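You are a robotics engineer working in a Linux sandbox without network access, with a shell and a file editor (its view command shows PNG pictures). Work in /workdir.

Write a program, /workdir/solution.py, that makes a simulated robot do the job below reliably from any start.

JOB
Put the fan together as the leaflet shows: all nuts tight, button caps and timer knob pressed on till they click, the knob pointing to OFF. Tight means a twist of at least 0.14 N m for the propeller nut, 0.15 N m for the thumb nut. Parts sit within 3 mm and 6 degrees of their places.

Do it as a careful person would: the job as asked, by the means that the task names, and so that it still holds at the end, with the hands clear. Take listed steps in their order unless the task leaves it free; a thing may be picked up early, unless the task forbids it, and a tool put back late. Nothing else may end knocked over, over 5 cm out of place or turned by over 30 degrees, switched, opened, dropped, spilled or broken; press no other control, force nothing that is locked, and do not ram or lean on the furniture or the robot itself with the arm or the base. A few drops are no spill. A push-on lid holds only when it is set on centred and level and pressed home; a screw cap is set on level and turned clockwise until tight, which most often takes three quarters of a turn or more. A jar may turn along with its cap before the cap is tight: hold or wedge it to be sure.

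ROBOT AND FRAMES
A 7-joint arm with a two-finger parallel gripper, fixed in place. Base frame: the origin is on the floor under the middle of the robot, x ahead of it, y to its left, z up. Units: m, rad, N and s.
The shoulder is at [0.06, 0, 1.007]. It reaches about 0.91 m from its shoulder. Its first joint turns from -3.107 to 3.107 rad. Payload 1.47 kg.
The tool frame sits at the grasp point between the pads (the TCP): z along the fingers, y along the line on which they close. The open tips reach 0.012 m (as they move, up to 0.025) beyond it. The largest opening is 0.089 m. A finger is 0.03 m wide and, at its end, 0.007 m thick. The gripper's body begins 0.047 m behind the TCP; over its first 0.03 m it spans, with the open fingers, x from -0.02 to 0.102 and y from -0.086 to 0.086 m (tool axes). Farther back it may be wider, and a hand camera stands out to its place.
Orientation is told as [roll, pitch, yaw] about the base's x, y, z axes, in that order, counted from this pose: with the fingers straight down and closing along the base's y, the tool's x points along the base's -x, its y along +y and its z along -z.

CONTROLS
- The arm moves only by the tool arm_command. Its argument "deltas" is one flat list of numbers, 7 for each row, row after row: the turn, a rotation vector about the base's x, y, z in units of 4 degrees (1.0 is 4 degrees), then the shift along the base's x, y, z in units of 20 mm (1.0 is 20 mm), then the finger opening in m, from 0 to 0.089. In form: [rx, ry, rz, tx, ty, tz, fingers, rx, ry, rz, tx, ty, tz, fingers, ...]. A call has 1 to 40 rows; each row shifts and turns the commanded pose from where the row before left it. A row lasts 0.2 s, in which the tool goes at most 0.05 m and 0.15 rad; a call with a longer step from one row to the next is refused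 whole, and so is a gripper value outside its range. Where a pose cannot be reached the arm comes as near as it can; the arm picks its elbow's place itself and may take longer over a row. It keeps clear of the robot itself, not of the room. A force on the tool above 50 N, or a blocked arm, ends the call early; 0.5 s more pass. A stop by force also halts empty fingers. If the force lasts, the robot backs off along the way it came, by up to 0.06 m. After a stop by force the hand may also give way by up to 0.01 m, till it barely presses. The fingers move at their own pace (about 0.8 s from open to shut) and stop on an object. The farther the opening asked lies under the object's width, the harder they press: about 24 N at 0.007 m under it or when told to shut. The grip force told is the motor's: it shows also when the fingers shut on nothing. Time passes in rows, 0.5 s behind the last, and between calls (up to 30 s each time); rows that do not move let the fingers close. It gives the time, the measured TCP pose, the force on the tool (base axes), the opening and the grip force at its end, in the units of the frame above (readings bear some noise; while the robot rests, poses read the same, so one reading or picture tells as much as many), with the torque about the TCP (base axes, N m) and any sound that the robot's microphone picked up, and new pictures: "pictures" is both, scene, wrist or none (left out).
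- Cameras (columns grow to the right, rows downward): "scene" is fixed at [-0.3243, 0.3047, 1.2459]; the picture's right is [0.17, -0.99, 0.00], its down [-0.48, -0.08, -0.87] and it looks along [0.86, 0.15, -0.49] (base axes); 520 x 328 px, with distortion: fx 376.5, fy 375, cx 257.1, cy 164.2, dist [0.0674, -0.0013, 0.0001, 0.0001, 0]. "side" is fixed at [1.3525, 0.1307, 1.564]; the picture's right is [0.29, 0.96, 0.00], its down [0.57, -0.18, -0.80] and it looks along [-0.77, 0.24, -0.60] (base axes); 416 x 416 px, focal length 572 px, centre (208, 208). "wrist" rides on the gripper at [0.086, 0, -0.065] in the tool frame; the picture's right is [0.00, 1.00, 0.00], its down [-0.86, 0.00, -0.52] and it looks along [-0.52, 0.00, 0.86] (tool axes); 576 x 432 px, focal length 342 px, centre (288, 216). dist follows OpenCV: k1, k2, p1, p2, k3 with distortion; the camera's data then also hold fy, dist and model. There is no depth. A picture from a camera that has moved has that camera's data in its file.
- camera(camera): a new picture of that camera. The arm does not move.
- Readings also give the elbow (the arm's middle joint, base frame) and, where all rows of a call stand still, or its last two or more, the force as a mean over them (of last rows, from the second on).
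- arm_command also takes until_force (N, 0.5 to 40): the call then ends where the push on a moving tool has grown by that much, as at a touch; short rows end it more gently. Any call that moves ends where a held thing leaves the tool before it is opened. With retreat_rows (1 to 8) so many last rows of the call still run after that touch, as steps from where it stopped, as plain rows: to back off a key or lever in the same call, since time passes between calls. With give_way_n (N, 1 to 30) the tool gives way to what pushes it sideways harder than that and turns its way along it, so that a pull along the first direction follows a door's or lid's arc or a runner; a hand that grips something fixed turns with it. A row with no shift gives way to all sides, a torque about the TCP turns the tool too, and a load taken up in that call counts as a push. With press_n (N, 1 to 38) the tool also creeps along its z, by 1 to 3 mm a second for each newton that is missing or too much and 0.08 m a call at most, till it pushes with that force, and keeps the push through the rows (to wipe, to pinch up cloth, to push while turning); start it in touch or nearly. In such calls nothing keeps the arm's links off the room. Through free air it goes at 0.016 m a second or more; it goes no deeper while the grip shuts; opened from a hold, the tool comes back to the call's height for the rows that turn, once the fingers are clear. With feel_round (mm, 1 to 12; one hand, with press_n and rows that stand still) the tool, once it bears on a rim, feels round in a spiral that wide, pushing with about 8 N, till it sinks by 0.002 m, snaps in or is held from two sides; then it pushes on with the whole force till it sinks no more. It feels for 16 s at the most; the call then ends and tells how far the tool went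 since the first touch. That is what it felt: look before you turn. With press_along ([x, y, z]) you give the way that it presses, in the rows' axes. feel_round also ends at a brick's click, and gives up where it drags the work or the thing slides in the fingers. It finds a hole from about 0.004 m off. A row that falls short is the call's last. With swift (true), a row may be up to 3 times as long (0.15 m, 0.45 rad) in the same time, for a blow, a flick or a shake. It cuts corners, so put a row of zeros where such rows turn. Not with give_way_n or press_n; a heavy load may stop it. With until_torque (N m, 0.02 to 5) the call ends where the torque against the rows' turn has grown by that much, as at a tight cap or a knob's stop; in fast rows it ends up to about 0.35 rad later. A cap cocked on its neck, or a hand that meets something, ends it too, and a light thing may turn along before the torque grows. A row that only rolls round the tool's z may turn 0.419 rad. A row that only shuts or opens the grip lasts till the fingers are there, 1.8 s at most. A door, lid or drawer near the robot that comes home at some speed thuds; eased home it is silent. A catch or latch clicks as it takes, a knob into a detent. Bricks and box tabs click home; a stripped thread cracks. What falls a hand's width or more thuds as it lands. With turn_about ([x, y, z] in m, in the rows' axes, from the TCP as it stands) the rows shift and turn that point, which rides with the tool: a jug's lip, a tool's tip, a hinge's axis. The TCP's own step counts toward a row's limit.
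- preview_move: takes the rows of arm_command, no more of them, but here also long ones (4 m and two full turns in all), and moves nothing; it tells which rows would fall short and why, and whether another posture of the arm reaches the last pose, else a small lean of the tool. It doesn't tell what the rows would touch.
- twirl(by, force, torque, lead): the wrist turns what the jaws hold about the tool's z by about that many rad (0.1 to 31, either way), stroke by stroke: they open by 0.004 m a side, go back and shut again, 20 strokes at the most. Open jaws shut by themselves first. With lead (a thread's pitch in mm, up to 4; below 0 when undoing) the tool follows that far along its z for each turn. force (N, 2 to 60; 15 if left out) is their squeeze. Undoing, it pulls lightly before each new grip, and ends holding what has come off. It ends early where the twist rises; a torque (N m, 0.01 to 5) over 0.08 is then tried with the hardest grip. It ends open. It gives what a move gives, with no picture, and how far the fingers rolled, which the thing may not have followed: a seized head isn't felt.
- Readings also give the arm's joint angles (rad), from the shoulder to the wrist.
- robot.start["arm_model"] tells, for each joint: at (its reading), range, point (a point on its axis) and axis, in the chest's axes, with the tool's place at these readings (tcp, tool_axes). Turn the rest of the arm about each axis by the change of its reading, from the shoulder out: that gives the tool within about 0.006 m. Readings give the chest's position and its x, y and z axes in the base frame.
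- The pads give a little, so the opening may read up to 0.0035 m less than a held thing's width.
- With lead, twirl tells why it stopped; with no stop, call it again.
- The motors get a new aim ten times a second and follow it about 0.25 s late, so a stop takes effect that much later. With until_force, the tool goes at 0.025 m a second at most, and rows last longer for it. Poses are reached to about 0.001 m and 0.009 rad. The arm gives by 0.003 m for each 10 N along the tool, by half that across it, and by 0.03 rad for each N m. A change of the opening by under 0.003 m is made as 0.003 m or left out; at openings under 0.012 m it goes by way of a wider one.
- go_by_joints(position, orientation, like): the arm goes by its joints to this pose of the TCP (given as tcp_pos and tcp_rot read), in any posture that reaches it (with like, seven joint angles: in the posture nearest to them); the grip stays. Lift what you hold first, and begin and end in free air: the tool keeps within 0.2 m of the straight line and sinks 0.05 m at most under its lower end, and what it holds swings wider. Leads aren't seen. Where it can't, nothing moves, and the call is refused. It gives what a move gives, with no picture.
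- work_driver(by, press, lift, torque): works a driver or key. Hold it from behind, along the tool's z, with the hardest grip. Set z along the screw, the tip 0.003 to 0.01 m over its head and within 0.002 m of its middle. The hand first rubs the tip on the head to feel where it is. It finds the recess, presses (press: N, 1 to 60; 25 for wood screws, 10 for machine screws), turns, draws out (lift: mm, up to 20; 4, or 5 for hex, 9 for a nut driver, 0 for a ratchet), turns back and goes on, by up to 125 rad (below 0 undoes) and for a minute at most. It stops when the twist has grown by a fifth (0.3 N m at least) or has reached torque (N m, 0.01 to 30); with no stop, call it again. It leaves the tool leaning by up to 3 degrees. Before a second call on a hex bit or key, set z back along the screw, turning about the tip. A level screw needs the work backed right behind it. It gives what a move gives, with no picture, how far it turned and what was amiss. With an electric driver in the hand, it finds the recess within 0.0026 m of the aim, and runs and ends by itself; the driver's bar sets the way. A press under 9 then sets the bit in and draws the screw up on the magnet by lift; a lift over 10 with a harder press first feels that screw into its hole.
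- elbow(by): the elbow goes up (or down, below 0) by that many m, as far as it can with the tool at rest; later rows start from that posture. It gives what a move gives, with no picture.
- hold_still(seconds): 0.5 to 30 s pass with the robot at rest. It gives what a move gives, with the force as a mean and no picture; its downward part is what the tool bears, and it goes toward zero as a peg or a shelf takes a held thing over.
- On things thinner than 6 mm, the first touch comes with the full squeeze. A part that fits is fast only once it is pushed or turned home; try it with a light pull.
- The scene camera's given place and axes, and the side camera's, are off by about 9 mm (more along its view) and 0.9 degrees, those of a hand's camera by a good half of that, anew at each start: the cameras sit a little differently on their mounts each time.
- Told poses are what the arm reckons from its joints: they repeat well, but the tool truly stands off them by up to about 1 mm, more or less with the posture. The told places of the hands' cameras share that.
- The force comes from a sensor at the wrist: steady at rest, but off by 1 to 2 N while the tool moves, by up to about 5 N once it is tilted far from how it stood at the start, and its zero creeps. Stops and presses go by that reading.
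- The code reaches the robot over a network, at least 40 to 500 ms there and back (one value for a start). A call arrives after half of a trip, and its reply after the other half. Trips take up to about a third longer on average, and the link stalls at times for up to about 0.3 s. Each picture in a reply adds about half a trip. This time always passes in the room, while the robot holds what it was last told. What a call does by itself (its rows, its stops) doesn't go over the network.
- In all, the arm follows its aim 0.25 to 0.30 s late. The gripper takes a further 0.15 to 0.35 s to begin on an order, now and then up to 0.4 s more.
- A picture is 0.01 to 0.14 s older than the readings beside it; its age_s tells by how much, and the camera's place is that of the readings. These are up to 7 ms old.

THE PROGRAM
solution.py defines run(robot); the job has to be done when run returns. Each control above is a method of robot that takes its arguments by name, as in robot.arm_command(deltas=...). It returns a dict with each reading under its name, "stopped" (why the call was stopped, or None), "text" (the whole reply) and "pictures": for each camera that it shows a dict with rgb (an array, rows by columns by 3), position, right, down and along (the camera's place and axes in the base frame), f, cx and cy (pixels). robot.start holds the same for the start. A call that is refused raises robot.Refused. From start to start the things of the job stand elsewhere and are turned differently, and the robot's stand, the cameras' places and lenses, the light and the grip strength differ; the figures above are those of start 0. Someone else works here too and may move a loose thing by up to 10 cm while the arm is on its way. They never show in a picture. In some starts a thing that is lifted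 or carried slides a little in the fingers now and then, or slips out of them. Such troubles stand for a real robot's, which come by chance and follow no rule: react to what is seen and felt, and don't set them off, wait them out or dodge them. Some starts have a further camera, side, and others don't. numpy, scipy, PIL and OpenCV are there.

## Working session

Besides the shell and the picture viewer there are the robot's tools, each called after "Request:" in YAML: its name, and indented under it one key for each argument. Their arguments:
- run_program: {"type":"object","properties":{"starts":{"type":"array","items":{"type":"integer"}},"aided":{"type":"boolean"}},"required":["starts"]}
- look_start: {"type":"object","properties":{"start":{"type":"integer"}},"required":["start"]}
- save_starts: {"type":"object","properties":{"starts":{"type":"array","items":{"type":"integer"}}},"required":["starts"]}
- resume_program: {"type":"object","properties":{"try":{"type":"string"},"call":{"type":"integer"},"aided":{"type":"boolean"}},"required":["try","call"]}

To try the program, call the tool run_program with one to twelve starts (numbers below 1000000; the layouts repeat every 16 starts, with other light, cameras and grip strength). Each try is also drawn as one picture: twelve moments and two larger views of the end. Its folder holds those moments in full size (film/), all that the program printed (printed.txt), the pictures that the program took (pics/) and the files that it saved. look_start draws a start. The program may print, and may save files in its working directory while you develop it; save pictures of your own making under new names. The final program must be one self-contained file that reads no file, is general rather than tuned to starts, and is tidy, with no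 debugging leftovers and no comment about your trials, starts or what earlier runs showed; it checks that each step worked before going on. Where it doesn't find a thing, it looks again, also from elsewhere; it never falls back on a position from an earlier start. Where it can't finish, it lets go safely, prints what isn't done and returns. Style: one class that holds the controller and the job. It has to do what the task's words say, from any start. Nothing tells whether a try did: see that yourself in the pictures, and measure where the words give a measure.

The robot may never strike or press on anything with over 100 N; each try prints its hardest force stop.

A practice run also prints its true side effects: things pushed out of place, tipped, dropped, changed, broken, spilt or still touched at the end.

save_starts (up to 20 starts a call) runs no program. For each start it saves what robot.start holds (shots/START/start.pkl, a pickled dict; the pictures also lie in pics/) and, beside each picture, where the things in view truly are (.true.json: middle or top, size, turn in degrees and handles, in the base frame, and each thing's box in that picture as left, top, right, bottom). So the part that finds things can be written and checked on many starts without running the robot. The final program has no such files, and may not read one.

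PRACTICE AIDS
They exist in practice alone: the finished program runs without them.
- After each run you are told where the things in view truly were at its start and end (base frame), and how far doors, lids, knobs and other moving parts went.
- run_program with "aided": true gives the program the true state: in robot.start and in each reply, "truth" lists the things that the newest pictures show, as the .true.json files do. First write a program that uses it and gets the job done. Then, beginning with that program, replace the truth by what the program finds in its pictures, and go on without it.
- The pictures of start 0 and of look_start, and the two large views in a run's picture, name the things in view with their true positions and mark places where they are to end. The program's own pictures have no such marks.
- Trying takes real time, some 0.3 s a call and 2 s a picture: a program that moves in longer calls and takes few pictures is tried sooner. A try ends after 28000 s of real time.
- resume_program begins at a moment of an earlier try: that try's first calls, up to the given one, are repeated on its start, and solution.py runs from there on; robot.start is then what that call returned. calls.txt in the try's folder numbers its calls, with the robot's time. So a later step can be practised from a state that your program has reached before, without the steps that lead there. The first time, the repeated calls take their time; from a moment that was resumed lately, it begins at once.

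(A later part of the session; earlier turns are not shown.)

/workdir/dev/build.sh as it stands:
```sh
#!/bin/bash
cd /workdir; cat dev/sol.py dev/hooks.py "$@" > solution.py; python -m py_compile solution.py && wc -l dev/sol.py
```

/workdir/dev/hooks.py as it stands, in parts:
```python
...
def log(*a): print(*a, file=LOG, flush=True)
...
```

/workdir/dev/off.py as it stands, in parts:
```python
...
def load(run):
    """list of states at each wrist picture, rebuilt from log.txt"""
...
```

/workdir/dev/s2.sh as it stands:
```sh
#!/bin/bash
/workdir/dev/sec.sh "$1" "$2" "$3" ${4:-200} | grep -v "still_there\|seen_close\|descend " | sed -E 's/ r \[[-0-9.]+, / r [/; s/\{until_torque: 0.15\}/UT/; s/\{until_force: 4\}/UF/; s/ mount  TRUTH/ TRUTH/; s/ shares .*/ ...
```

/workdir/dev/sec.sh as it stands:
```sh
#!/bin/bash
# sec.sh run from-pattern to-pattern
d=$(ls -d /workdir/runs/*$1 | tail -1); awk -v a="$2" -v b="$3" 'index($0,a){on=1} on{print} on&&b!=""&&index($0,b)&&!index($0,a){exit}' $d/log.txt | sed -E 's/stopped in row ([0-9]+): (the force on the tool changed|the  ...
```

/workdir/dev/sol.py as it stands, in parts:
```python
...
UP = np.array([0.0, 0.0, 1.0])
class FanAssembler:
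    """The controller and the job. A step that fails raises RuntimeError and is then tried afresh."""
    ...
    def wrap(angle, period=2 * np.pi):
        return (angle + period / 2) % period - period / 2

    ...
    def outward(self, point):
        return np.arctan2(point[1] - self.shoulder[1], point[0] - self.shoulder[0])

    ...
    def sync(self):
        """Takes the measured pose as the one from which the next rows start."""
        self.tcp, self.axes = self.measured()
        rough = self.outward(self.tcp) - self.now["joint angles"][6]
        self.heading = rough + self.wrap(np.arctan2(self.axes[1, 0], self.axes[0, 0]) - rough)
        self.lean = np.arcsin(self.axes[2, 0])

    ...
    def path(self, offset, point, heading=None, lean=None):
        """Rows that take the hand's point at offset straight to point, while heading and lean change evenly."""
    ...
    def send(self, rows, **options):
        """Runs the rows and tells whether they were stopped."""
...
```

```bash
cd /workdir && sed -n 686,740p dev/sol.py; cat dev/hooks.py; ls runs | tail -15
```

```text
    def open_from(self, kind):
        return self.pause(1, FITTINGS[kind].width + FINGER_ROOM)

    def hover_open(self, kind, foot, heading, lean):
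        """Goes over a part with the fingers open for it. Gives the place in the hand that its foot is to have."""
        offset = self.foot_in_hand(kind, lean)
        self.rise()
        self.grip = FITTINGS[kind].width + FINGER_ROOM
        self.hover(offset, foot, heading, lean)
        return offset

    def candidate(self, kind):
        for _ in range(3):
            things = [thing for thing in self.things if thing["kind"] == kind]
            if things:
                return max(things, key=lambda thing: thing["score"])
            self.survey()
        raise RuntimeError(f"the {kind} was not found")

    def still_there(self, thing):
        """Takes a new look at a thing from above. One that has gone is forgotten, and whatever else shows is noted."""
        view, before = self.look(), thing["pose"]
        if any(other is thing for other in self.note(view, before, 0.07)):
            return True
        self.forget(thing)
        for other in self.note(view, before, 0.13):
            if other["kind"] == thing["kind"]:
                other["score"] += thing["score"]
        return False

    def seen_close(self, thing):
        """A last look from just over a thing. It may be hidden from there, so it is only doubted once."""
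        view, kind = self.look(), thing["kind"]
        pose, share = self.fit_part(kind, view, thing["pose"], close=True)
        if share > 0.5 and np.linalg.norm((pose - thing["pose"])[:2]) < 0.003 and self.looks_like(kind, view, pose):
            thing["pose"] = pose
            return True
        thing["doubts"] = thing.get("doubts", 0) + 1
        return thing["doubts"] > 1

    def pick(self, step):
        kind = step.kind
        for _ in range(6):
            thing = self.candidate(kind)
            heading, lean = self.plan_grasp(step, thing)
            self.hover_open(kind, thing["pose"], heading, lean)
            if not self.still_there(thing):
                continue
            heading, lean = self.plan_grasp(step, thing)
            offset = self.foot_in_hand(kind, lean)
            if abs(heading - self.heading) + abs(lean - self.lean) > 0.05:
                self.hover(offset, thing["pose"], heading, lean)
            short = self.descend(offset, thing["pose"][:3] + 0.035 * UP, heading, lean)
            if short < 0.003 and not self.seen_close(thing):


# ---------------------------------------------------------------- development log
import time, traceback
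np.set_printoptions(precision=4, suppress=True, linewidth=250)
LOG = open("log.txt", "w")
KEYS = ('t','tcp_pos','tcp_rot','force','ft_torque','opening','finger_force','joint angles','stopped','text','pictures','elbow','chest position','chest axes','truth',"joints allow a turn about the tool's z of",'mean force','stops so far')
NAME = {'shaft spacer':'spacer','orange propeller':'propeller','front grille':'grille','blue button cap':'blue cap','white button cap':'white cap','red button cap':'red cap','timer knob':'knob'}
def log(*a): print(*a, file=LOG, flush=True)
class Spy:
    def __init__(s, r): s.r = r; s.start = r.start; s.Refused = r.Refused; s.n = 0; s.pics = 0; s.truth = []; s.t = 0
    def __getattr__(s, name):
        def call(**k):
            o = getattr(s.r, name)(**k); s.n += 1; s.t = o.get('t', s.t)
            if name == 'camera':
                s.truth = o.get('truth') or []; log(f'  #{s.n} picture'); return o
            extra = [l for l in o['text'].split('\n') if l.split(':')[0] not in KEYS and l != o['stopped']]
            opts = {a: b for a, b in k.items() if a not in ('deltas', 'press_along')}
            log(f'  #{s.n}', o['t'], len(k.get('deltas', [])) // 7, opts or '', 'p', o['tcp_pos'], 'r', o['tcp_rot'], 'F', o['force'], 'T', o['ft_torque'][2], 'op', o['opening'], o['finger_force'], ('STOP ' + o['stopped'][:60]) if o['stopped'] else '', ' | '.join(extra)[:200])
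            return o
        return call
def short(x):
    if isinstance(x, dict): return {k: short(v) for k, v in x.items() if k in ('kind', 'pose', 'score', 'offset', 'lean', 'turn')} if 'image' not in x else 'view'
    if isinstance(x, Step): return f'{x.kind}({x.x},{x.y})'
    if isinstance(x, (tuple, list)): return [short(v) for v in x]
    if isinstance(x, np.ndarray): return x.round(4).tolist()
    if isinstance(x, (float, np.floating)): return round(float(x), 4)
    return x
def near_truth(self, kind, p):
    L = [t for t in self.robot.truth if NAME.get(t['name'], t['name']) == kind]
    if not L: return ''
    t = min(L, key=lambda t: np.linalg.norm(np.subtract(t['centre'][:2], p[:2])))
    return f"TRUTH {t['centre'][:2]} z {t['foot_top_z'][0]} yaw {t['yaw']} tilt {t['tilt']}"
def traced(name):
    f = getattr(FanAssembler, name)
    def g(self, *a, **k):
        if name in ('do_step', 'survey', 'check_housing', 'point_to_off', 'inspect', 'find_housing', 'click_home', 'tighten', 'screw_down', 'start_thread'): log('>>', name, short(a), 't', self.robot.t)
        try: r = f(self, *a, **k)
        except RuntimeError as e:
            log('!!', name, e); raise
        more = ''
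        if name in ('track_housing', 'calibrate'): more = f"{short(self.housing)} mount {short(self.mount) if name == 'calibrate' else ''} " + near_truth(self, 'fan housing', self.housing)
        if name == 'survey': more = [(t['kind'], short(t['pose'][:2]), round(float(t['score']), 1)) for t in self.things]
        if name in ('still_there','seen_close'): more = near_truth(self, a[0]['kind'], a[0]['pose'])
        if name == 'measure_load': p = self.where(self.load['offset']); more = f"{short(self.load)} foot {short(p)} yaw {np.degrees(self.heading + self.load['turn']):.1f} " + near_truth(self, self.load['kind'], p)
        if name == 'pick': more = short(self.load)
        if name == 'height_on_place': more = near_truth(self, a[0].kind, self.seat(a[0], 0))
        if name == 'pointer' and len(self.done) < 11: return r
        if name in ('track_housing','measure_load','height_on_place','still_there','seen_close'): more += f' shares {self.shares[-5:]}'
        log('<<', name, short(a) if name in ('still_there','seen_close') else '', short(r), more)
        return r
    setattr(FanAssembler, name, g)
for n in 'do_step survey inspect point_to_off off_error check_housing find_housing click_home tighten calibrate track_housing still_there plan_grasp measure_load pick height_on_place descend twist holds_fast seen_close screw_down start_thread'.split():
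    if hasattr(FanAssembler, n): traced(n)
_fit = FanAssembler.fit
def run(robot):
    t0 = time.time(); A = FanAssembler(Spy(robot))
    try: A.assemble()
    except Exception: log(traceback.format_exc()); print(traceback.format_exc()[-400:])
    print('done', len(A.done), 'sim', A.robot.t, 'real', round(time.time() - t0))

def _fit2(self, *a, **k):
    r = _fit(self, *a, **k); self.shares = getattr(self, 'shares', [])[-7:] + [round(float(r[1]), 2)]; return r
FanAssembler.fit = _fit2
033_start27
034_start22
034_start49
035_start64
035_start65
035_start67
035_start69
035_start71
035_start72
035_start73
035_start74
035_start75
035_start76
035_start77
035_start78
```

```bash
cd /workdir && dev/s2.sh 035_start73 ">> screw_down" "!! screw_down" 260 | head -60; python dev/stat.py 035
```

```text
>> screw_down [propeller nut(0,0), -0.0] t 154.0
  #80 155.6 1  p [0.3092, 0.4484, 0.9143] r [0.541, -1.897] F [0.3, 0.0, -0.4] T 0.03 op 0.0396 0.0  
  #81 160.4 20  p [0.2356, 0.5161, 0.9139] r [0.002, 0.501] F [0.2, 0.0, -0.3] T 0.0 op 0.0396 0.0  
  #82 164.5 3 UF p [0.2354, 0.5161, 0.8343] r [0.002, 0.499] F [0.1, 0.2, 0.0] T 0.01 op 0.0396 0.1  
  #83 166.4 4  p [0.2363, 0.5153, 0.8348] r [0.001, 0.498] F [0.8, -2.4, 0.7] T 0.0 op 0.0281 23.0  
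  #84 169.9 13 UT p [0.2355, 0.5156, 0.8341] r [0.005, 1.985] F [-0.6, -2.9, 0.0] T 0.03 op 0.0281 22.9  
  #85 175.2 15  p [0.2362, 0.5152, 0.8337] r [-0.003, 0.498] F [1.1, -2.2, 0.4] T 0.0 op 0.0281 22.4  
  #86 178.9 13 UT p [0.2356, 0.5157, 0.833] r [0.002, 1.984] F [0.7, -3.2, 0.2] T 0.03 op 0.0281 22.1  
  #87 184.8 15  p [0.2365, 0.5152, 0.8326] r [0.005, 0.499] F [1.3, -2.7, 0.6] T 0.03 op 0.0278 26.9  
  #88 188.1 13 UT p [0.2356, 0.5159, 0.8318] r [0.0, 1.983] F [-0.3, -3.2, 0.4] T 0.03 op 0.0278 27.4  
  #89 193.8 15  p [0.2366, 0.5155, 0.8317] r [0.003, 0.501] F [1.1, -2.7, 0.4] T 0.02 op 0.0274 27.4  
  #90 197.3 13 UT p [0.2354, 0.5159, 0.8308] r [-0.002, 1.983] F [-1.3, -0.2, -0.3] T 0.02 op 0.0274 27.6  
  #91 203.1 15  p [0.2362, 0.5151, 0.8306] r [0.001, 0.497] F [-0.2, -2.5, 0.4] T 0.02 op 0.0266 26.9  
  #92 206.4 13 UT p [0.2356, 0.5155, 0.8296] r [0.002, 1.981] F [-0.8, -3.7, 0.1] T 0.03 op 0.0266 27.2  
  #93 212.6 15  p [0.2364, 0.5152, 0.8297] r [0.0, 0.499] F [1.1, -3.3, 0.7] T -0.01 op 0.0266 27.6  
  #94 215.9 13 UT p [0.2356, 0.516, 0.8288] r [0.0, 1.979] F [-0.3, -3.1, 0.2] T 0.02 op 0.0266 27.5  
  #95 221.6 15  p [0.2365, 0.5155, 0.8289] r [0.002, 0.501] F [1.2, -2.7, 0.6] T 0.0 op 0.0266 27.5  
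  #96 224.6 13 UT p [0.2346, 0.5155, 0.8281] r [-0.002, -3.131] F [-0.7, 0.7, -0.1] T 0.01 op 0.0266 23.0 STOP r12 the torque grew
>> tighten [propeller nut(0,0), [0.2365, 0.5155, 0.799], [-1.1593, -1.0593, -0.9593, -0.8593, -0.7593, -0.6593, -0.5593, -0.4593, -0.3593, -0.2593, -0.1593, -0.0593, 0.0407, 0.1407, 0.2407, 0.3407, 0.4407, 0.5407, 0.6407, 0.7407, 0.8407, 0.9407, 1.0407, 1.1407
  #97 229.2 12  p [0.2372, 0.516, 0.828] r [0.005, 0.497] F [-1.5, 2.0, -0.2] T -0.01 op 0.0281 22.7  
  #98 230.1 1  p [0.2373, 0.5159, 0.828] r [0.005, 0.405] F [-0.2, -0.3, 2.1] T 0.26 op 0.0281 23.3  
<< twist  0.2599 
<< tighten  True 
<< screw_down  None 
  #99 231.7 2  p [0.2373, 0.5154, 0.8276] r [0.005, 0.396] F [0.2, 0.1, -0.4] T 0.0 op 0.04 0.0  
>> inspect [propeller nut(0,0)] t 231.7
  #100 232.8 2  p [0.2371, 0.5149, 0.909] r [0.005, 0.396] F [0.2, 0.2, -0.7] T -0.01 op 0.0396 0.1  
  #101 237.6 20  p [0.3095, 0.4483, 0.9005] r [0.545, -1.908] F [0.5, 0.2, -0.4] T 0.04 op 0.0396 0.2  
<< track_housing  True [0.2363, 0.5152, 0.8055, -0.0042] TRUTH [0.263, 0.515] z 0.74 yaw 0.0 tilt 0
<< height_on_place  -0.0067 TRUTH [0.235, 0.515] z 0.798 yaw 109.0 tilt 0
<< inspect  [-0.0067, True] 
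<< do_step  None 
>> do_step [grille(0,0)] t 237.6
  #103 239.2 1  p [0.3103, 0.4484, 0.9137] r [0.546, -1.902] F [0.3, 0.4, -0.1] T 0.02 op 0.04 0.0  
  #104 241.6 7  p [0.5232, 0.5559, 0.9256] r [0.101, -2.262] F [0.4, 0.3, -0.3] T 0.0 op 0.0514 0.1  
  #106 248.6 4 UF p [0.5238, 0.5563, 0.8168] r [0.103, -2.26] F [0.4, 0.3, 0.0] T 0.02 op 0.0514 0.1  
  #108 251.3 2 UF p [0.523, 0.5562, 0.781] r [0.101, -2.269] F [0.3, 0.2, -0.3] T 0.0 op 0.0514 0.0  
  #109 252.9 2  p [0.523, 0.5561, 0.781] r [0.103, -2.269] F [0.5, 0.7, 0.0] T 0.03 op 0.04 22.7  
  #110 254.6 4  p [0.5231, 0.5557, 0.926] r [0.101, -2.269] F [0.1, -0.2, -1.0] T 0.01 op 0.04 23.1  
<< pick  None {kind: grille, offset: [-0.0035, 0.0, -0.0408], lean: 0.1, turn: -0.8202}
  #111 256.9 8  p [0.2367, 0.5145, 0.9266] r [0.096, -2.334] F [0.3, 0.3, -1.3] T 0.0 op 0.04 23.0  
<< measure_load  None {kind: grille, offset: [-0.0039, -0.0001, -0.0424], lean: 0.1073, turn: -0.8147} foot [0.2368, 0.5146, 0.8841] yaw -0.4 TRUTH [0.236, 0.515] z 0.884 yaw 0.0 tilt 0
  #113 260.4 3 UF p [0.2353, 0.515, 0.8735] r [0.108, -2.334] F [0.2, 0.4, -1.2] T 0.0 op 0.04 23.0  
  #114 262.8 2 UF p [0.2358, 0.5147, 0.8472] r [0.108, -2.325] F [0.2, 0.5, 0.0] T -0.03 op 0.04 23.1 STOP r2 the force on the tool changed
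  #115 264.3 2  p [0.2358, 0.5147, 0.8472] r [0.108, -2.325] F [0.3, 0.4, -0.5] T 0.0 op 0.0522 0.0  
>> inspect [grille(0,0)] t 264.3
  #116 265.4 2  p [0.2358, 0.5142, 0.911] r [0.108, -2.325] F [0.4, 0.2, -0.7] T 0.0 op 0.0522 0.0  
  #117 267.4 6  p [0.3087, 0.4477, 0.9236] r [0.548, -1.904] F [0.4, 0.4, -0.3] T 0.02 op 0.0522 0.0  
<< track_housing  True [0.2362, 0.5156, 0.8055, -0.0048] TRUTH [0.263, 0.515] z 0.74 yaw 0.0 tilt 0
<< height_on_place  -0.0001 TRUTH [0.236, 0.515] z 0.806 yaw 0.0 tilt 0
<< inspect  [-0.0001, True] 
<< do_step  None 
>> do_step [thumb nut(-0.071,-0.071)] t 267.4
  #119 270.2 6  p [0.2561, 0.3177, 0.9206] r [0.0, -2.118] F [0.1, 0.3, -0.4] T 0.0 op 0.0359 0.0  
  #121 276.3 4 UF p [0.2551, 0.3175, 0.8107] r [-0.003, -2.128] F [0.2, 0.2, -0.3] T 0.0 op 0.0359 0.1  
  #123 278.9 2 UF p [0.2553, 0.3178, 0.7757] r [-0.003, -2.119] F [0.3, 0.7, -0.6] T 0.0 op 0.0359 0.1  
  #124 281.0 2  p [0.2554, 0.318, 0.7758] r [-0.002, -2.119] F [0.1, 0.3, -0.4] T -0.01 op 0.0241 27.5  
  #125 282.6 4  p [0.2555, 0.3172, 0.9213] r [-0.002, -2.119] F [0.6, 0.3, -0.3] T -0.01 op 0.0241 27.4  
<< pick  None {kind: thumb nut, offset: [-0.0001, -0.0, -0.0358], lean: 0.0, turn: -1.0187}
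  #126 288.0 22  p [0.1653, 0.4465, 0.9205] r [0.0, 0.602] F [0.2, 0.4, -0.3] T 0.0 op 0.0233 27.2  
035_start64 unseen 1 feel  | 
035_start65 unseen 2 feel  | propeller nut d[-2.5, -0.4, 0.1] z0.1 xy1.0 tilt0
035_start67 unseen 1 feel thumb n:6 | 
035_start69 unseen 0 feel  | 
035_start71 unseen 0 feel  | white cap d[1.9, -0.4, 0.0] z-2.0 xy2.8 tilt1
035_start72 unseen 2 feel  | thumb nut d[0.8, 0.7, -0.3] z-1.0 xy1.8 tilt2
035_start73 unseen 0 feel  | 
035_start74 unseen 1 feel propell:3 thumb n:3 | thumb nut d[-1.0, 0.2, 0.2] z1.6 xy1.7 tilt1
035_start75 unseen 0 feel  | thumb nut d[-1.8, 0.5, 0.1] z1.2 xy2.1 tilt0
035_start76 unseen 1 feel thumb n:6 thumb n:6 | 
035_start77 unseen 1 feel thumb n:5 thumb n:6 | 
035_start78 unseen 2 feel propell:3 | 
```

```bash
cd /workdir && awk '/>> do_step \[thumb nut/{f=1} f' runs/035_start73/log.txt | cut -c1-230 | sed -n 12,50p; echo; awk '/>> do_step \[thumb nut/{f=1} f' runs/035_start78/log.txt | cut -c1-230 | sed -n 18,42p
```

```text
(no output)
```

```bash
cd /workdir && for s in 73 78; do n=$(grep -n "do_step.*thumb" runs/035_start$s/log.txt | head -1 | cut -d: -f1); tail -n +$n runs/035_start$s/log.txt | tr -d "'" | cut -c1-230 | sed -n 14,46p; echo; done
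```

```text
  #125 282.6 4  p [0.2555, 0.3172, 0.9213] r [0.0, -0.002, -2.119] F [0.6, 0.3, -0.3] T -0.01 op 0.0241 27.4  
<< pick  None {kind: thumb nut, offset: [-0.0001, -0.0, -0.0358], lean: 0.0, turn: -1.0187}
  #126 288.0 22  p [0.1653, 0.4465, 0.9205] r [-0.003, 0.0, 0.602] F [0.2, 0.4, -0.3] T 0.0 op 0.0233 27.2  
  #127 picture
<< measure_load  None {kind: thumb nut, offset: [-0.0015, -0.0011, -0.0358], lean: 0.0, turn: -1.0187} foot [0.1659, 0.4482, 0.8847] yaw 156.1 TRUTH [0.166, 0.447] z 0.885 yaw 145.0 tilt 0 shares [0.71, 0.76, 0.17, 0.21, 0.27]
<< track_housing  True [0.2362, 0.5155, 0.8055, -0.004] mount  TRUTH [0.263, 0.515] z 0.74 yaw 0.0 tilt 0 shares [0.17, 0.21, 0.27, 0.72, 0.72]
  #128 291.5 3 {until_force: 4} p [0.1638, 0.4425, 0.8675] r [0.0, -0.003, 0.594] F [0.2, 0.4, -0.1] T 0.0 op 0.0233 26.4  
<< descend  0.0002 
  #129 293.2 2 {until_force: 4} p [0.1653, 0.4431, 0.8588] r [0.002, 0.007, 0.595] F [0.2, 0.1, 0.4] T -0.01 op 0.0233 26.4 STOP stopped in row 2: the force on the tool changed by as much a 
<< descend  0.0095 
  #130 296.4 12 {press_n: 8} p [0.1641, 0.4429, 0.8511] r [0.004, 0.009, 0.595] F [-2.6, -3.3, 8.6] T -0.01 op 0.0233 26.1  
>> start_thread [thumb nut(-0.071,-0.071)] t 296.4
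  #131 304.5 37 {press_n: 4} p [0.1656, 0.4427, 0.8502] r [0.004, -0.004, 2.086] F [-2.3, -4.2, 4.8] T 0.01 op 0.0233 26.3  
<< start_thread  None 
  #132 306.5 2  p [0.1655, 0.4427, 0.8501] r [0.004, -0.002, 2.084] F [0.1, 0.3, -0.4] T -0.01 op 0.0363 0.1  
>> inspect [thumb nut(-0.071,-0.071)] t 306.5
  #133 307.6 2  p [0.1664, 0.444, 0.9095] r [-0.009, -0.002, 2.084] F [0.2, 0.1, -0.3] T -0.01 op 0.0363 0.0  
  #134 312.4 20  p [0.2445, 0.3863, 0.9218] r [-0.009, 0.545, -1.803] F [0.5, 0.6, -0.3] T 0.03 op 0.0363 0.2  
  #135 picture
<< track_housing  True [0.237, 0.5153, 0.8055, -0.0043] mount  TRUTH [0.263, 0.515] z 0.74 yaw 0.0 tilt 0 shares [0.27, 0.72, 0.72, 0.78, 0.78]
<< height_on_place  0.0089 TRUTH [0.164, 0.444] z 0.815 yaw -128.0 tilt 0 shares [0.85, 0.85, 0.85, 0.29, 0.28]
<< inspect  [0.0089, False] 
>> screw_down [thumb nut(-0.071,-0.071), 0.0089] t 312.4
  #136 317.8 20  p [0.1648, 0.4451, 0.9206] r [0.002, 0.0, 0.593] F [0.3, 0.4, -0.2] T -0.01 op 0.0363 0.1  
  #137 319.8 3 {until_force: 4} p [0.1656, 0.4445, 0.8942] r [0.0, 0.0, 0.592] F [0.2, 0.2, -0.4] T 0.0 op 0.0363 0.0  out of reach, approached as far as the arm can: row 2 (row 2: joint 1 at its end (1 is at the shoulder); short 
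<< descend  0.0438 
!! screw_down the fingers do not get round the thumb nut
>> inspect [thumb nut(-0.071,-0.071)] t 319.8
  #138 320.7 1  p [0.1654, 0.4445, 0.9111] r [0.002, -0.002, 0.592] F [0.4, 0.2, -0.2] T 0.0 op 0.0363 0.1  
  #139 325.5 20  p [0.2436, 0.3851, 0.9224] r [0.0, 0.541, -1.812] F [0.2, 0.4, -0.4] T 0.01 op 0.0363 0.0  
  #140 picture
<< track_housing  True [0.237, 0.5151, 0.8055, -0.0042] mount  TRUTH [0.263, 0.515] z 0.74 yaw 0.0 tilt 0 shares [0.85, 0.29, 0.28, 0.78, 0.78]
<< height_on_place  0.0091 TRUTH [0.164, 0.444] z 0.815 yaw -128.0 tilt 0 shares [0.84, 0.84, 0.84, 0.27, 0.28]

  #131 picture
<< still_there [{kind: thumb nut, pose: [0.1331, 0.5188, 0.7407, -0.0], score: 3.7174}] False TRUTH [0.076, 0.497] z 0.74 yaw 137.0 tilt 0 shares [0.41, 0.9, 0.41, 0.26, 0.9]
<< plan_grasp  [0.6539, 0.0] 
  #132 295.2 11  p [0.499, 0.3364, 0.9215] r [-0.005, 0.002, -2.492] F [0.4, 0.6, -0.1] T 0.0 op 0.036 0.1  
  #133 picture
<< still_there [{kind: thumb nut, pose: [0.4993, 0.3365, 0.7407, -0.0], score: 3.398}] True TRUTH [0.499, 0.336] z 0.74 yaw -72.0 tilt 0 shares [0.84, 0.3, 0.8, 0.52, 0.98]
<< plan_grasp  [0.6535, 0.0] 
  #134 301.4 4 {until_force: 4} p [0.4989, 0.3368, 0.8115] r [0.003, -0.005, -2.491] F [0.2, 0.4, 0.1] T 0.01 op 0.036 0.0  
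<< descend  -0.0001 
  #135 picture
<< seen_close [{kind: thumb nut, pose: [0.4998, 0.3366, 0.7407, -0.0], score: 3.398}] True TRUTH [0.499, 0.336] z 0.74 yaw -72.0 tilt 0 shares [0.3, 0.8, 0.52, 0.98, 0.88]
  #136 304.1 2 {until_force: 4} p [0.5001, 0.3364, 0.7769] r [0.003, 0.005, -2.482] F [0.7, 0.5, -0.2] T 0.0 op 0.036 0.1  
<< descend  0.0003 
  #137 306.4 2  p [0.5001, 0.3364, 0.7767] r [0.003, 0.005, -2.482] F [0.6, 0.4, -0.2] T 0.0 op 0.0232 27.2  
  #138 307.9 4  p [0.4995, 0.3364, 0.9226] r [0.003, 0.005, -2.482] F [0.6, 0.8, 0.1] T 0.01 op 0.0232 27.3  
<< pick  None {kind: thumb nut, offset: [-0.0003, 0.0, -0.036], lean: 0.0, turn: -0.6535}
  #139 313.5 24  p [0.2148, 0.4455, 0.9215] r [0.005, 0.005, 0.499] F [0.5, 0.4, 0.0] T 0.0 op 0.0232 27.7  
  #140 picture
<< measure_load  None {kind: thumb nut, offset: [-0.0007, -0.0007, -0.036], lean: 0.0, turn: -0.6535} foot [0.2149, 0.4465, 0.8855] yaw 171.1 TRUTH [0.215, 0.446] z 0.885 yaw 97.0 tilt 0 shares [0.79, 0.79, 0.28, 0.23, 0.33]
<< track_housing  True [0.2861, 0.516, 0.8062, -0.0077] mount  TRUTH [0.313, 0.515] z 0.74 yaw 0.0 tilt 0 shares [0.28, 0.23, 0.33, 0.7, 0.7]
  #141 317.1 3 {until_force: 4} p [0.2143, 0.4444, 0.8684] r [-0.004, 0.003, 0.498] F [0.2, 0.5, 0.3] T 0.0 op 0.0232 27.3  
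<< descend  0.0002 
  #142 319.1 2 {until_force: 4} p [0.2143, 0.4445, 0.8521] r [-0.001, -0.004, 0.49] F [0.7, 0.6, 0.8] T 0.03 op 0.0232 27.3 STOP stopped in row 2: the force on the tool changed by as much a 
<< descend  0.0019 
>> start_thread [thumb nut(-0.071,-0.071)] t 319.1
  #143 327.2 37 {press_n: 4} p [0.2149, 0.4447, 0.8513] r [0.001, -0.002, 1.981] F [-0.7, -3.7, 5.5] T 0.02 op 0.0232 27.4  
<< start_thread  None 
  #144 329.0 2  p [0.2149, 0.4447, 0.8514] r [0.001, -0.002, 1.981] F [0.8, 0.5, -0.1] T 0.01 op 0.0364 0.0  
>> inspect [thumb nut(-0.071,-0.071)] t 329.0
  #145 330.1 2  p [0.2155, 0.4444, 0.9094] r [0.001, -0.002, 1.981] F [0.5, 0.2, 0.0] T 0.01 op 0.0364 0.1  
  #146 334.9 20  p [0.2874, 0.3783, 0.9212] r [-0.002, 0.55, -1.904] F [0.5, 0.3, -0.1] T 0.03 op 0.0364 0.0  
  #147 picture
<< track_housing  True [0.2862, 0.5162, 0.8062, -0.0092] mount  TRUTH [0.313, 0.516] z 0.74 yaw 0.0 tilt 0 shares [0.33, 0.7, 0.7, 0.87, 0.87]
```

```bash
cd /workdir && ls runs/035_start73 runs/035_start73/pics | head -30; grep -n "out of reach" runs/03[25]_*/log.txt | tr -d "'" | cut -c1-420 | head -20; sed -n 130,140p runs/035_start73/calls.txt | cut -c1-300
```

```text
runs/035_start73:
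calls.txt
film
film.png
log.txt
pics
printed.txt
solution.py

runs/035_start73/pics:
000_scene.json
000_scene.png
000_side.json
000_side.png
000_wrist.json
000_wrist.png
001_scene.json
001_scene.png
003_wrist.json
003_wrist.png
006_wrist.json
006_wrist.png
008_wrist.json
008_wrist.png
012_wrist.json
012_wrist.png
014_wrist.json
014_wrist.png
018_wrist.json
018_wrist.png
runs/032_start33/log.txt:6:  #4 9.3 14  p [0.2637, 0.6753, 0.9588] r [0.007, 0.168, -0.527] F [0.2, 0.2, 0.2] T 0.02 op 0.0888 0.0  out of reach, approached as far as the arm can: row 12 (row 12: the arm is stretched; short by 0.007 m and 0.122 rad)
runs/032_start33/log.txt:7:  #5 10.2 3  p [0.2632, 0.6751, 0.9567] r [0.007, 0.168, -0.501] F [0.3, -0.3, 0.6] T 0.0 op 0.0888 0.0  out of reach, approached as far as the arm can: row 1 (row 1: the arm is stretched; short by 0.006 m and 0.087 rad)
runs/032_start33/log.txt:8:  #6 11.1 3  p [0.2623, 0.6743, 0.9546] r [0.005, 0.157, -0.48] F [0.0, 0.0, 0.2] T 0.01 op 0.0888 0.1  out of reach, approached as far as the arm can: row 1 (row 1: the arm is stretched; short by 0.005 m and 0.087 rad)
runs/032_start33/log.txt:18:  #16 23.8 7  p [0.3385, 0.6683, 0.9295] r [-0.009, 0.202, 3.131] F [0.1, -0.2, -0.2] T -0.01 op 0.0888 0.1  out of reach, approached as far as the arm can: row 4 (row 4: the arm is stretched; short by 0.005 m and 0.087 rad)
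runs/032_start33/log.txt:19:  #17 24.7 4  p [0.337, 0.6666, 0.9295] r [-0.005, 0.201, 3.117] F [0.5, 0.0, 0.2] T 0.0 op 0.0888 0.1  out of reach, approached as far as the arm can: row 1 (row 1: the arm is stretched; short by 0.007 m and 0.105 rad)
runs/032_start33/log.txt:20:  #18 25.6 4  p [0.3362, 0.6664, 0.9312] r [-0.009, 0.194, 3.102] F [0.2, 0.0, 0.5] T -0.01 op 0.0888 0.2  out of reach, approached as far as the arm can: row 1 (row 1: the arm is stretched; short by 0.006 m and 0.105 rad)
runs/032_start33/log.txt:138:  #83 154.2 20  p [0.2893, 0.665, 0.9081] r [-0.003, 0.028, 2.114] F [0.0, -0.5, 0.4] T 0.0 op 0.0396 0.0  out of reach, approached as far as the arm can: row 2 (row 2: the arm is stretched; short by 0.005 m and 0.122 rad)
runs/032_start33/log.txt:139:  #84 155.1 19  p [0.2904, 0.6627, 0.9075] r [0.0, 0.038, 2.18] F [0.0, -0.3, 0.6] T 0.01 op 0.0396 0.0  out of reach, approached as far as the arm can: row 1 (row 1: the arm is stretched; short by 0.004 m and 0.07 rad)
runs/032_start33/log.txt:140:  #85 155.9 19  p [0.2918, 0.6612, 0.9079] r [-0.002, 0.053, 2.241] F [0.2, 0.0, 0.5] T 0.01 op 0.0396 0.1  out of reach, approached as far as the arm can: row 1 (row 1: the arm is stretched; short by 0.004 m and 0.07 rad)
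runs/032_start49/log.txt:6:  #4 9.4 14  p [0.2717, 0.6749, 0.9702] r [0.004, 0.194, -0.635] F [0.2, 0.2, -0.2] T 0.01 op 0.0888 0.1  out of reach, approached as far as the arm can: row 11 (row 11: the arm is stretched; short by 0.004 m and 0.07 rad)
runs/032_start49/log.txt:7:  #5 10.3 4  p [0.271, 0.6738, 0.969] r [0.002, 0.194, -0.618] F [-0.1, 0.1, 0.0] T 0.01 op 0.0888 0.1  out of reach, approached as far as the arm can: row 1 (row 1: the arm is stretched; short by 0.006 m and 0.105 rad)
runs/032_start49/log.txt:8:  #6 11.2 4  p [0.2676, 0.6719, 0.9655] r [0.0, 0.171, -0.56] F [-0.1, 0.3, 0.0] T 0.0 op 0.0888 0.1  out of reach, approached as far as the arm can: row 1 (row 1: the arm is stretched; short by 0.004 m and 0.052 rad)
runs/032_start49/log.txt:18:  #16 22.4 7  p [0.3362, 0.6643, 0.9357] r [-0.002, 0.2, 3.114] F [0.1, 0.0, 0.0] T 0.01 op 0.0888 0.1  out of reach, approached as far as the arm can: row 4 (row 4: the arm is stretched; short by 0.008 m and 0.122 rad)
runs/032_start49/log.txt:19:  #17 23.6 4  p [0.3352, 0.663, 0.9368] r [-0.002, 0.194, 3.096] F [0.4, -0.2, 0.3] T 0.01 op 0.0888 0.0  out of reach, approached as far as the arm can: row 1 (row 1: the arm is stretched; short by 0.007 m and 0.105 rad)
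runs/032_start49/log.txt:20:  #18 24.6 4  p [0.3321, 0.6607, 0.9394] r [-0.007, 0.182, 3.04] F [0.1, 0.1, 0.2] T 0.0 op 0.0888 0.1  out of reach, approached as far as the arm can: row 1 (row 1: the arm is stretched; short by 0.005 m and 0.052 rad)
runs/032_start52/log.txt:495:  #292 825.2 20  p [0.1762, 0.688, 0.9121] r [-0.005, 0.087, 2.543] F [0.7, -0.1, 1.5] T 0.01 op 0.0364 0.0  out of reach, approached as far as the arm can: row 4 (row 4: the arm is stretched; short by 0.005 m and 0.122 rad)
runs/035_start64/log.txt:322:  #183 431.4 20  p [0.3488, 0.6393, 0.9089] r [0.0, 0.03, 2.032] F [-0.3, 0.1, 0.3] T -0.01 op 0.0352 0.1  out of reach, approached as far as the arm can: row 2 (row 2: the arm is stretched; short by 0.005 m and 0.105 rad)
runs/035_start64/log.txt:323:  #184 432.2 19  p [0.3461, 0.6391, 0.9082] r [-0.002, 0.049, 2.095] F [-0.2, -0.2, 0.2] T 0.0 op 0.0352 0.1  out of reach, approached as far as the arm can: row 1 (row 1: the arm is stretched; short by 0.005 m and 0.07 rad)
runs/035_start64/log.txt:324:  #185 433.5 19  p [0.3446, 0.6387, 0.9085] r [0.0, 0.049, 2.114] F [-0.5, -0.2, 0.2] T 0.0 op 0.0352 0.1  out of reach, approached as far as the arm can: row 1 (row 1: the arm is stretched; short by 0.006 m and 0.105 rad)
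runs/035_start65/log.txt:6:  #4 10.4 14  p [0.2717, 0.6737, 0.9594] r [0.007, 0.173, -0.541] F [-0.2, -0.3, 0.3] T -0.02 op 0.0888 0.0  out of reach, approached as far as the arm can: row 12 (row 12: the arm is stretched; short by 0.006 m and 0.122 rad)
130 296.4 s arm_command
131 304.5 s arm_command
132 306.5 s arm_command
133 307.6 s arm_command
134 312.4 s arm_command
135 312.5 s camera
136 317.8 s arm_command
137 319.8 s arm_command
138 320.7 s arm_command
139 325.5 s arm_command
140 325.6 s camera
```

```bash
cd /workdir && python - <<'E'
import pickle,glob
f=sorted(glob.glob('shots/*/start.pkl'))[0]
s=pickle.load(open(f,'rb'))
print(s.keys()); print(s['arm_model']); print(s['text'][:1500])
E
cat dev/off.py
```

```text
dict_keys(['stopped', 'text', 't', 'tcp_pos', 'tcp_rot', 'force', 'ft_torque', 'opening', 'finger_force', 'joint angles', 'elbow', 'chest position', 'chest axes', 'pictures', 'arm_model'])
{'at': [0.79378, -0.35849, 0.02094, 2.27224, 0.00785, 1.22714, -2.33071], 'range': [[-3.05433, 3.05433], [-2.02458, 2.05949], [-3.05433, 3.05433], [-0.05236, 3.15905], [-3.05433, 3.05433], [-1.65806, 3.10669], [-3.05433, 3.05433]], 'point': [[0.06, 0.0, 0.0], [0.06, 0.0, 0.0], [-0.0121, -0.0733, 0.2744], [0.0216, -0.0375, 0.2928], [0.2614, 0.2156, 0.2506], [0.2614, 0.2156, 0.2506], [0.3138, 0.2707, 0.1536]], 'axis': [[0.0, 0.0, 1.0], [-0.713, 0.7012, 0.0], [-0.246, -0.2502, 0.9364], [-0.7265, 0.6871, -0.0073], [0.6489, 0.6825, -0.3364], [-0.7247, 0.689, 0.0001], [0.0003, 0.0005, -1.0]], 'slides': [False, False, False, False, False, False, False], 'tcp': [0.3138, 0.2708, 0.0038], 'tool_axes': [[-1.0, 0.0003, -0.0003], [0.0003, 1.0, 0.0005], [0.0003, 0.0005, -1.0]]}
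t: 0.0
tcp_pos: [0.3139, 0.2708, 1.0108]
tcp_rot: [0.0, 0.0, 0.0]
force: [0.0, 0.0, 0.0]
ft_torque: [0.0, 0.0, 0.0]
opening: 0.0888
finger_force: 0.2
joint angles: [0.794, -0.358, 0.021, 2.272, 0.007, 1.227, -2.33]
elbow: [0.022, -0.037, 1.3001]
chest position: [-0.0, -0.0001, 1.007]
chest axes: [[1.0, -0.0002, 0.0], [0.0002, 1.0, 0.0], [0.0, 0.0, 1.0]]
import sys,glob,pickle,json,re,os; sys.path.insert(0,'dev')
from sol import *
import sol
np.set_printoptions(precision=4,suppress=True,linewidth=220)
class R: start=pickle.load(open('shots/0/start.pkl','rb'))
def load(run):
    """list of states at each wrist picture, rebuilt from log.txt"""
    run=glob.glob(f'runs/*{run}')[-1] if not run.startswith('runs') else run
    files=sorted(glob.glob(run+'/pics/*.png')); files=[f for f in files if '/000_' not in f]
    S={}; st=dict(mount=np.zeros(6),housing=None,done=[],load=None); k=0; L=open(run+'/log.txt').read().split('\n')
    for i,l in enumerate(L):
        m=re.match(r'  #(\d+) .* p (\[.*?\]) r (\[.*?\]) .* op (\S+)',l)
        if m: st.update(p=eval(m[2]),r=eval(m[3]),op=float(m[4]))
        m=re.match(r'<< (calibrate  None|track_housing  \w+) (\[.*?\]) mount (\[.*?\])?',l)
        if m:
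            st['housing']=np.array(eval(m[2]))
            if m[3]: st['mount']=np.array(eval(m[3]))
        if l.startswith('>> do_step'): st['step']=l.split("'")[1]
        if l.startswith('<< do_step'): st['done']=st['done']+[st['step']]
        if l.startswith('<< pick'): st['load']=eval(l[l.index('{'):])
        m=re.match(r'  #(\d+) picture',l)
        if m:
            if k<len(files): S[int(m[1])]=dict(st,file=files[k],next=L[i+1])
            k+=1
    return S
def setup(s):
    A=FanAssembler(R); A.mount=s['mount']; A.housing=s['housing']; A.table=A.housing[2]-HOUSING_HEIGHT
    A.done=[x for x in STEPS if f'{x.kind}({x.x},{x.y})' in s['done']]
    A.now=dict(R.start,tcp_pos=s['p'],tcp_rot=s['r'],opening=s['op']); A.sync()
    pic=json.load(open(s['file'][:-3]+'json')); pic['rgb']=cv2.imread(s['file'])[...,::-1].copy()
    v=A.make_view(pic,s['op']); v['rgb']=pic['rgb']
    return A,v
def crop(A,v,outline,size=130,scale=3,text='',colour=(0,255,255),gain=1):
    px=A.project(v,outline[:,:3]); m=(px.max(0)+px.min(0))/2
    im=v['rgb'][...,::-1].copy(); 
    if gain!=1: im=(255*(im/255.)**(1/gain)).astype(np.uint8)
    im[v['free']==0,0]//=2
    im=cv2.resize(cv2.getRectSubPix(im,(size,size),tuple(map(float,m))),None,fx=scale,fy=scale,interpolation=cv2.INTER_CUBIC)
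    for p in (px-m)*scale+size*scale/2-0.5: cv2.circle(im,tuple(np.round(p).astype(int)),1 if scale>2 else 0,colour,-1)
    cv2.putText(im,text,(3,14),0,0.45,(0,0,255),1); return im
def sheet(ims,cols):
    ims=[cv2.resize(i,ims[0].shape[1::-1]) for i in ims]; ims+=[ims[0]*0]*(-len(ims)%cols)
    cv2.imwrite('tmp/a.png',np.vstack([np.hstack(ims[i:i+cols]) for i in range(0,len(ims),cols)]))
```

```bash
cd /workdir && cat runs/035_start73/pics/135_wrist.json; echo; grep -h "out of reach" runs/0*/log.txt | grep -v stretched | tr -d "'" | sed -E 's/.*out of reach, approached as far as the arm can: //' | sed -E 's/[0-9]+ \(row [0-9]+:/(/' | sort | uniq -c | sort -rn | head; grep -c "joint . at" runs/03*/log.txt | grep -v ":0"
sed -i "s/'op', o\['opening'\], o\['finger_force'\],/'op', o['opening'], o['finger_force'], 'J', np.round(o['joint angles'],2).tolist(),/" dev/hooks.py; grep -n "'J'" dev/hooks.py | cut -c1-80
cat > tmp/only.py <<'E'
def _only(self):
    r=self.robot
    log(self.now['joint angles'], self.now['elbow'], self.now['tcp_pos'], self.now['tcp_rot'])
    print(self.now['text'])
    print(self.now.get('arm_model'))
    p=r.r.preview_move(deltas=[0,0,0,0,0,-3.5,0.036]); print(p['text'] if isinstance(p,dict) else p)
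    q=np.array(self.now['joint angles']); out=self.outward(self.tcp)
    like=[out,0.0,0,2.0,0,1.1,self.wrap(out-self.heading)]
    print(self.heading, like)
    o=r.go_by_joints(position=self.now['tcp_pos'],orientation=self.now['tcp_rot'],like=like); print(o['text'])
FanAssembler.assemble=_only
_init=FanAssembler.__init__
def _i(self,robot):
    if 'arm_model' not in robot.start:
        robot.start=dict(robot.start,arm_model={'point':[[0.06,0,0],[0.06,0,0]]})
    _init(self,robot)
FanAssembler.__init__=_i
E
dev/build.sh tmp/only.py
```

```text
      3 row ( the arm would meet the robots body; short by 0.029 m and 0.07 rad)
      3 row ( the arm would meet the robots body; short by 0.028 m and 0.052 rad)
      2 row ( the arm would meet the robots body; short by 0.029 m and 0.052 rad)
      2 row ( joint 1 at its end (1 is at the shoulder); short by 0.021 m and 0.0 rad)
      2 row ( joint 1 at its end (1 is at the shoulder); short by 0.018 m and 0.0 rad)
      2 row ( joint 1 at its end (1 is at the shoulder); short by 0.009 m and 0.0 rad)
      2 row ( joint 1 at its end (1 is at the shoulder); short by 0.008 m and 0.0 rad)
      1 row ( the arm would meet the robots body; short by 0.021 m and 0.035 rad)
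      1 row ( joint 4 at its end (1 is at the shoulder); short by 0.024 m and 0.105 rad)
      1 row ( joint 4 at its end (1 is at the shoulder); short by 0.023 m and 0.087 rad)
runs/030_start37/log.txt:3
runs/035_start73/log.txt:5
runs/035_start78/log.txt:5
19:            log(f'  #{s.n}', o['t'], len(k.get('deltas', [])) // 7, opts or '
1037 dev/sol.pycat: runs/035_start73/pics/135_wrist.json: No such file or directory
```

Request:
resume_program:
  try: "035_start73"
  call: 136
  aided: true

```text
start 73: the program ran to its end; ended at 321 s after 2 calls; force stops 0; side effects: none; picture: runs/036_start73/film.png
truly, at the start (base frame, m): shaft spacer middle [0.218, 0.362, 0.745], turned -21.0 degrees; orange propeller middle [0.501, 0.382, 0.75], turned 0.0 degrees; front grille middle [0.523, 0.557, 0.757], turned 3.0 degrees; propeller nut middle [0.357, 0.316, 0.748], turned -84.0 degrees; thumb nut middle [0.032, 0.494, 0.751], turned -72.0 degrees; thumb nut middle [0.255, 0.317, 0.751], turned -15.0 degrees; thumb nut middle [0.098, 0.391, 0.751], turned -65.0 degrees; thumb nut middle [0.316, 0.363, 0.751], turned 173.0 degrees; red button cap middle [0.063, 0.324, 0.747], turned 130.0 degrees; white button cap middle [0.613, 0.421, 0.747], turned 59.0 degrees; blue button cap middle [0.403, 0.373, 0.747], turned 70.0 degrees; timer knob middle [0.123, 0.303, 0.749], turned -69.0 degrees; fan housing middle [0.263, 0.515, 0.781], turned 0.0 degrees
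truly, at the end (base frame, m): shaft spacer middle [0.235, 0.515, 0.773], turned -16.0 degrees; orange propeller middle [0.235, 0.518, 0.788], turned 30.0 degrees; front grille middle [0.236, 0.515, 0.823], turned 0.0 degrees; propeller nut middle [0.235, 0.515, 0.806], turned 109.0 degrees; thumb nut middle [0.032, 0.494, 0.751], turned -72.0 degrees; thumb nut middle [0.164, 0.444, 0.826], turned -128.0 degrees; thumb nut middle [0.098, 0.391, 0.751], turned -65.0 degrees; thumb nut middle [0.316, 0.363, 0.751], turned 173.0 degrees; red button cap middle [0.063, 0.324, 0.747], turned 130.0 degrees; white button cap middle [0.613, 0.421, 0.747], turned 59.0 degrees; blue button cap middle [0.403, 0.373, 0.747], turned 70.0 degrees; timer knob middle [0.123, 0.303, 0.749], turned -69.0 degrees; fan housing middle [0.263, 0.515, 0.781], turned 0.0 degrees; smoke cap middle [0.04, 0.44, 0.754], turned 0.0 degrees; glass chimney middle [0.045, 0.58, 0.802], turned 0.0 degrees; filler cap middle [-0.005, 0.36, 0.748], turned 0.0 degrees
t: 317.8
tcp_pos: [0.1647, 0.445, 0.9206]
tcp_rot: [0.002, 0.0, 0.593]
force: [0.3, 0.4, -0.2]
ft_torque: [-0.07, 0.05, -0.01]
opening: 0.0363
finger_force: 0.2
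joint angles: [3.033, -0.654, -1.494, 2.121, -0.716, 1.185, -1.862]
elbow: [0.24, 0.033, 1.2421]
joints allow a turn about the tool's z of: [5.76, -1.222]
chest position: [-0.0001, -0.0, 1.0069]
chest axes: [[1.0, 0.0, 0.0], [0.0, 1.0, 0.0], [0.0, 0.0, 1.0]]
{'at': [0.71716, -0.2227, -0.05707, 2.02615, -0.01274, 1.33814, -2.47575], 'range': [[-3.05433, 3.05433], [-2.02458, 2.05949], [-3.05433, 3.05433], [-0.05236, 3.15905], [-3.05433, 3.05433], [-1.65806, 3.10669], [-3.05433, 3.05433]], 'point': [[0.06, 0.0, 0.0], [0.06, 0.0, 0.0], [0.0112, -0.0425, 0.2858], [0.0517, -0.0112, 0.2973], [0.3288, 0.2045, 0.2937], [0.3288, 0.2045, 0.2937], [0.3886, 0.2514, 0.1967]], 'axis': [[0.0, 0.0, 1.0], [-0.6573, 0.7537, 0.0], [-0.1665, -0.1452, 0.9753], [-0.6142, 0.789, 0.0126], [0.766, 0.6, -0.2308], [-0.6166, 0.7873, 0.0002], [-0.0003, 0.0001, -1.0]], 'slides': [False, False, False, False, False, False, False], 'tcp': [0.3885, 0.2514, 0.0469], 'tool_axes': [[-1.0, 0.0014, 0.0003], [0.0014, 1.0, 0.0001], [-0.0003, 0.0001, -1.0]]}
would fall short: row 1 (row 1: joint 1 at its end (1 is at the shoulder); short by 0.044 m and 0.0 rad; another posture of the arm reaches the last pose)
3.7345926535897926 [np.float64(1.3395052638200133), 0.0, 0, 2.0, 0, 1.1, np.float64(-2.3950873897697793)]
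t: 320.8
tcp_pos: [0.1649, 0.4453, 0.9203]
tcp_rot: [0.003, 0.002, 0.593]
force: [0.2, 0.4, -0.4]
ft_torque: [-0.06, 0.02, 0.0]
opening: 0.0363
finger_force: 0.0
joint angles: [1.452, 0.012, -0.113, 2.168, 0.005, 0.962, -2.402]
elbow: [0.0729, 0.0551, 1.2991]
chest position: [-0.0001, -0.0, 1.0069]
chest axes: [[1.0, 0.0, 0.0], [0.0, 1.0, 0.0], [0.0, 0.0, 1.0]]
done 0 sim 320.8 real 5
```

```bash
cd /workdir && cat > tmp/only.py <<'E'
def _only(self):
    r=self.robot
    for by in (0.03,0.1,0.1):
        try:
            o=r.elbow(by=by); print(by,o['t'],o['joint angles'],o['elbow'],o['tcp_pos'],o['stopped'],o['text'].split('\n')[-1][:150])
        except Exception as e: print('refused',e)
    self.now=o; self.sync()
    for dz in (-0.07,0.07,-0.07,0.07):
        self.send(self.path(np.zeros(3),self.tcp+dz*UP)); print(self.now['joint angles'],self.now['elbow'],self.now['tcp_pos'])
FanAssembler.assemble=_only
E
dev/build.sh tmp/only.py
```

```text
1037 dev/sol.py
```

Request:
resume_program:
  try: "035_start73"
  call: 136
  aided: true

```text
start 73: the program ran to its end; ended at 327 s after 7 calls; force stops 0; side effects: none; picture: runs/037_start73/film.png
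truly, at the start (base frame, m): shaft spacer middle [0.218, 0.362, 0.745], turned -21.0 degrees; orange propeller middle [0.501, 0.382, 0.75], turned 0.0 degrees; front grille middle [0.523, 0.557, 0.757], turned 3.0 degrees; propeller nut middle [0.357, 0.316, 0.748], turned -84.0 degrees; thumb nut middle [0.032, 0.494, 0.751], turned -72.0 degrees; thumb nut middle [0.255, 0.317, 0.751], turned -15.0 degrees; thumb nut middle [0.098, 0.391, 0.751], turned -65.0 degrees; thumb nut middle [0.316, 0.363, 0.751], turned 173.0 degrees; red button cap middle [0.063, 0.324, 0.747], turned 130.0 degrees; white button cap middle [0.613, 0.421, 0.747], turned 59.0 degrees; blue button cap middle [0.403, 0.373, 0.747], turned 70.0 degrees; timer knob middle [0.123, 0.303, 0.749], turned -69.0 degrees; fan housing middle [0.263, 0.515, 0.781], turned 0.0 degrees
truly, at the end (base frame, m): orange propeller middle [0.235, 0.518, 0.788], turned 30.0 degrees; front grille middle [0.236, 0.515, 0.823], turned 0.0 degrees; propeller nut middle [0.235, 0.515, 0.806], turned 109.0 degrees; thumb nut middle [0.032, 0.494, 0.751], turned -72.0 degrees; thumb nut middle [0.164, 0.444, 0.826], turned -128.0 degrees; thumb nut middle [0.098, 0.391, 0.751], turned -65.0 degrees; thumb nut middle [0.316, 0.363, 0.751], turned 173.0 degrees; red button cap middle [0.063, 0.324, 0.747], turned 130.0 degrees; white button cap middle [0.613, 0.421, 0.747], turned 59.0 degrees; blue button cap middle [0.403, 0.373, 0.747], turned 70.0 degrees; timer knob middle [0.123, 0.303, 0.749], turned -69.0 degrees; fan housing middle [0.263, 0.515, 0.781], turned 0.0 degrees; glass chimney middle [0.045, 0.58, 0.802], turned 0.0 degrees; smoke cap middle [0.04, 0.44, 0.754], turned 0.0 degrees; filler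 cap middle [-0.005, 0.36, 0.748], turned 0.0 degrees; cork seal middle [-0.075, 0.36, 0.744], turned 0.0 degrees
0.03 319.0 [3.004, -0.452, -1.541, 2.142, -0.52, 1.075, -2.0] [0.1929, 0.0351, 1.271] [0.1652, 0.4452, 0.9209] None chest axes: [[1.0, 0.0, 0.0], [0.0, 1.0, 0.0], [0.0, 0.0, 1.0]]
0.1 320.3 [3.023, -0.105, -1.658, 2.166, -0.126, 0.969, -2.299] [0.101, 0.0479, 1.2979] [0.165, 0.4453, 0.921] None chest axes: [[1.0, 0.0, 0.0], [0.0, 1.0, 0.0], [0.0, 0.0, 1.0]]
0.1 321.4 [3.021, -0.105, -1.658, 2.166, -0.127, 0.969, -2.297] [0.101, 0.0479, 1.2979] [0.165, 0.4453, 0.921] None chest axes: [[1.0, 0.0, 0.0], [0.0, 1.0, 0.0], [0.0, 0.0, 1.0]]
[3.058, -0.517, -1.604, 2.176, -0.611, 1.031, -1.943] [0.2097, 0.04, 1.2609] [0.1659, 0.4448, 0.8952]
[2.932, -0.494, -1.408, 2.066, -0.531, 1.21, -1.984] [0.1989, 0.0232, 1.2691] [0.1658, 0.4447, 0.9646]
[3.067, -0.539, -1.599, 2.168, -0.639, 1.056, -1.92] [0.215, 0.0411, 1.258] [0.1654, 0.4444, 0.8957]
[2.944, -0.52, -1.41, 2.063, -0.555, 1.223, -1.965] [0.2061, 0.0241, 1.266] [0.1659, 0.4452, 0.9648]
done 0 sim 326.6 real 12
```

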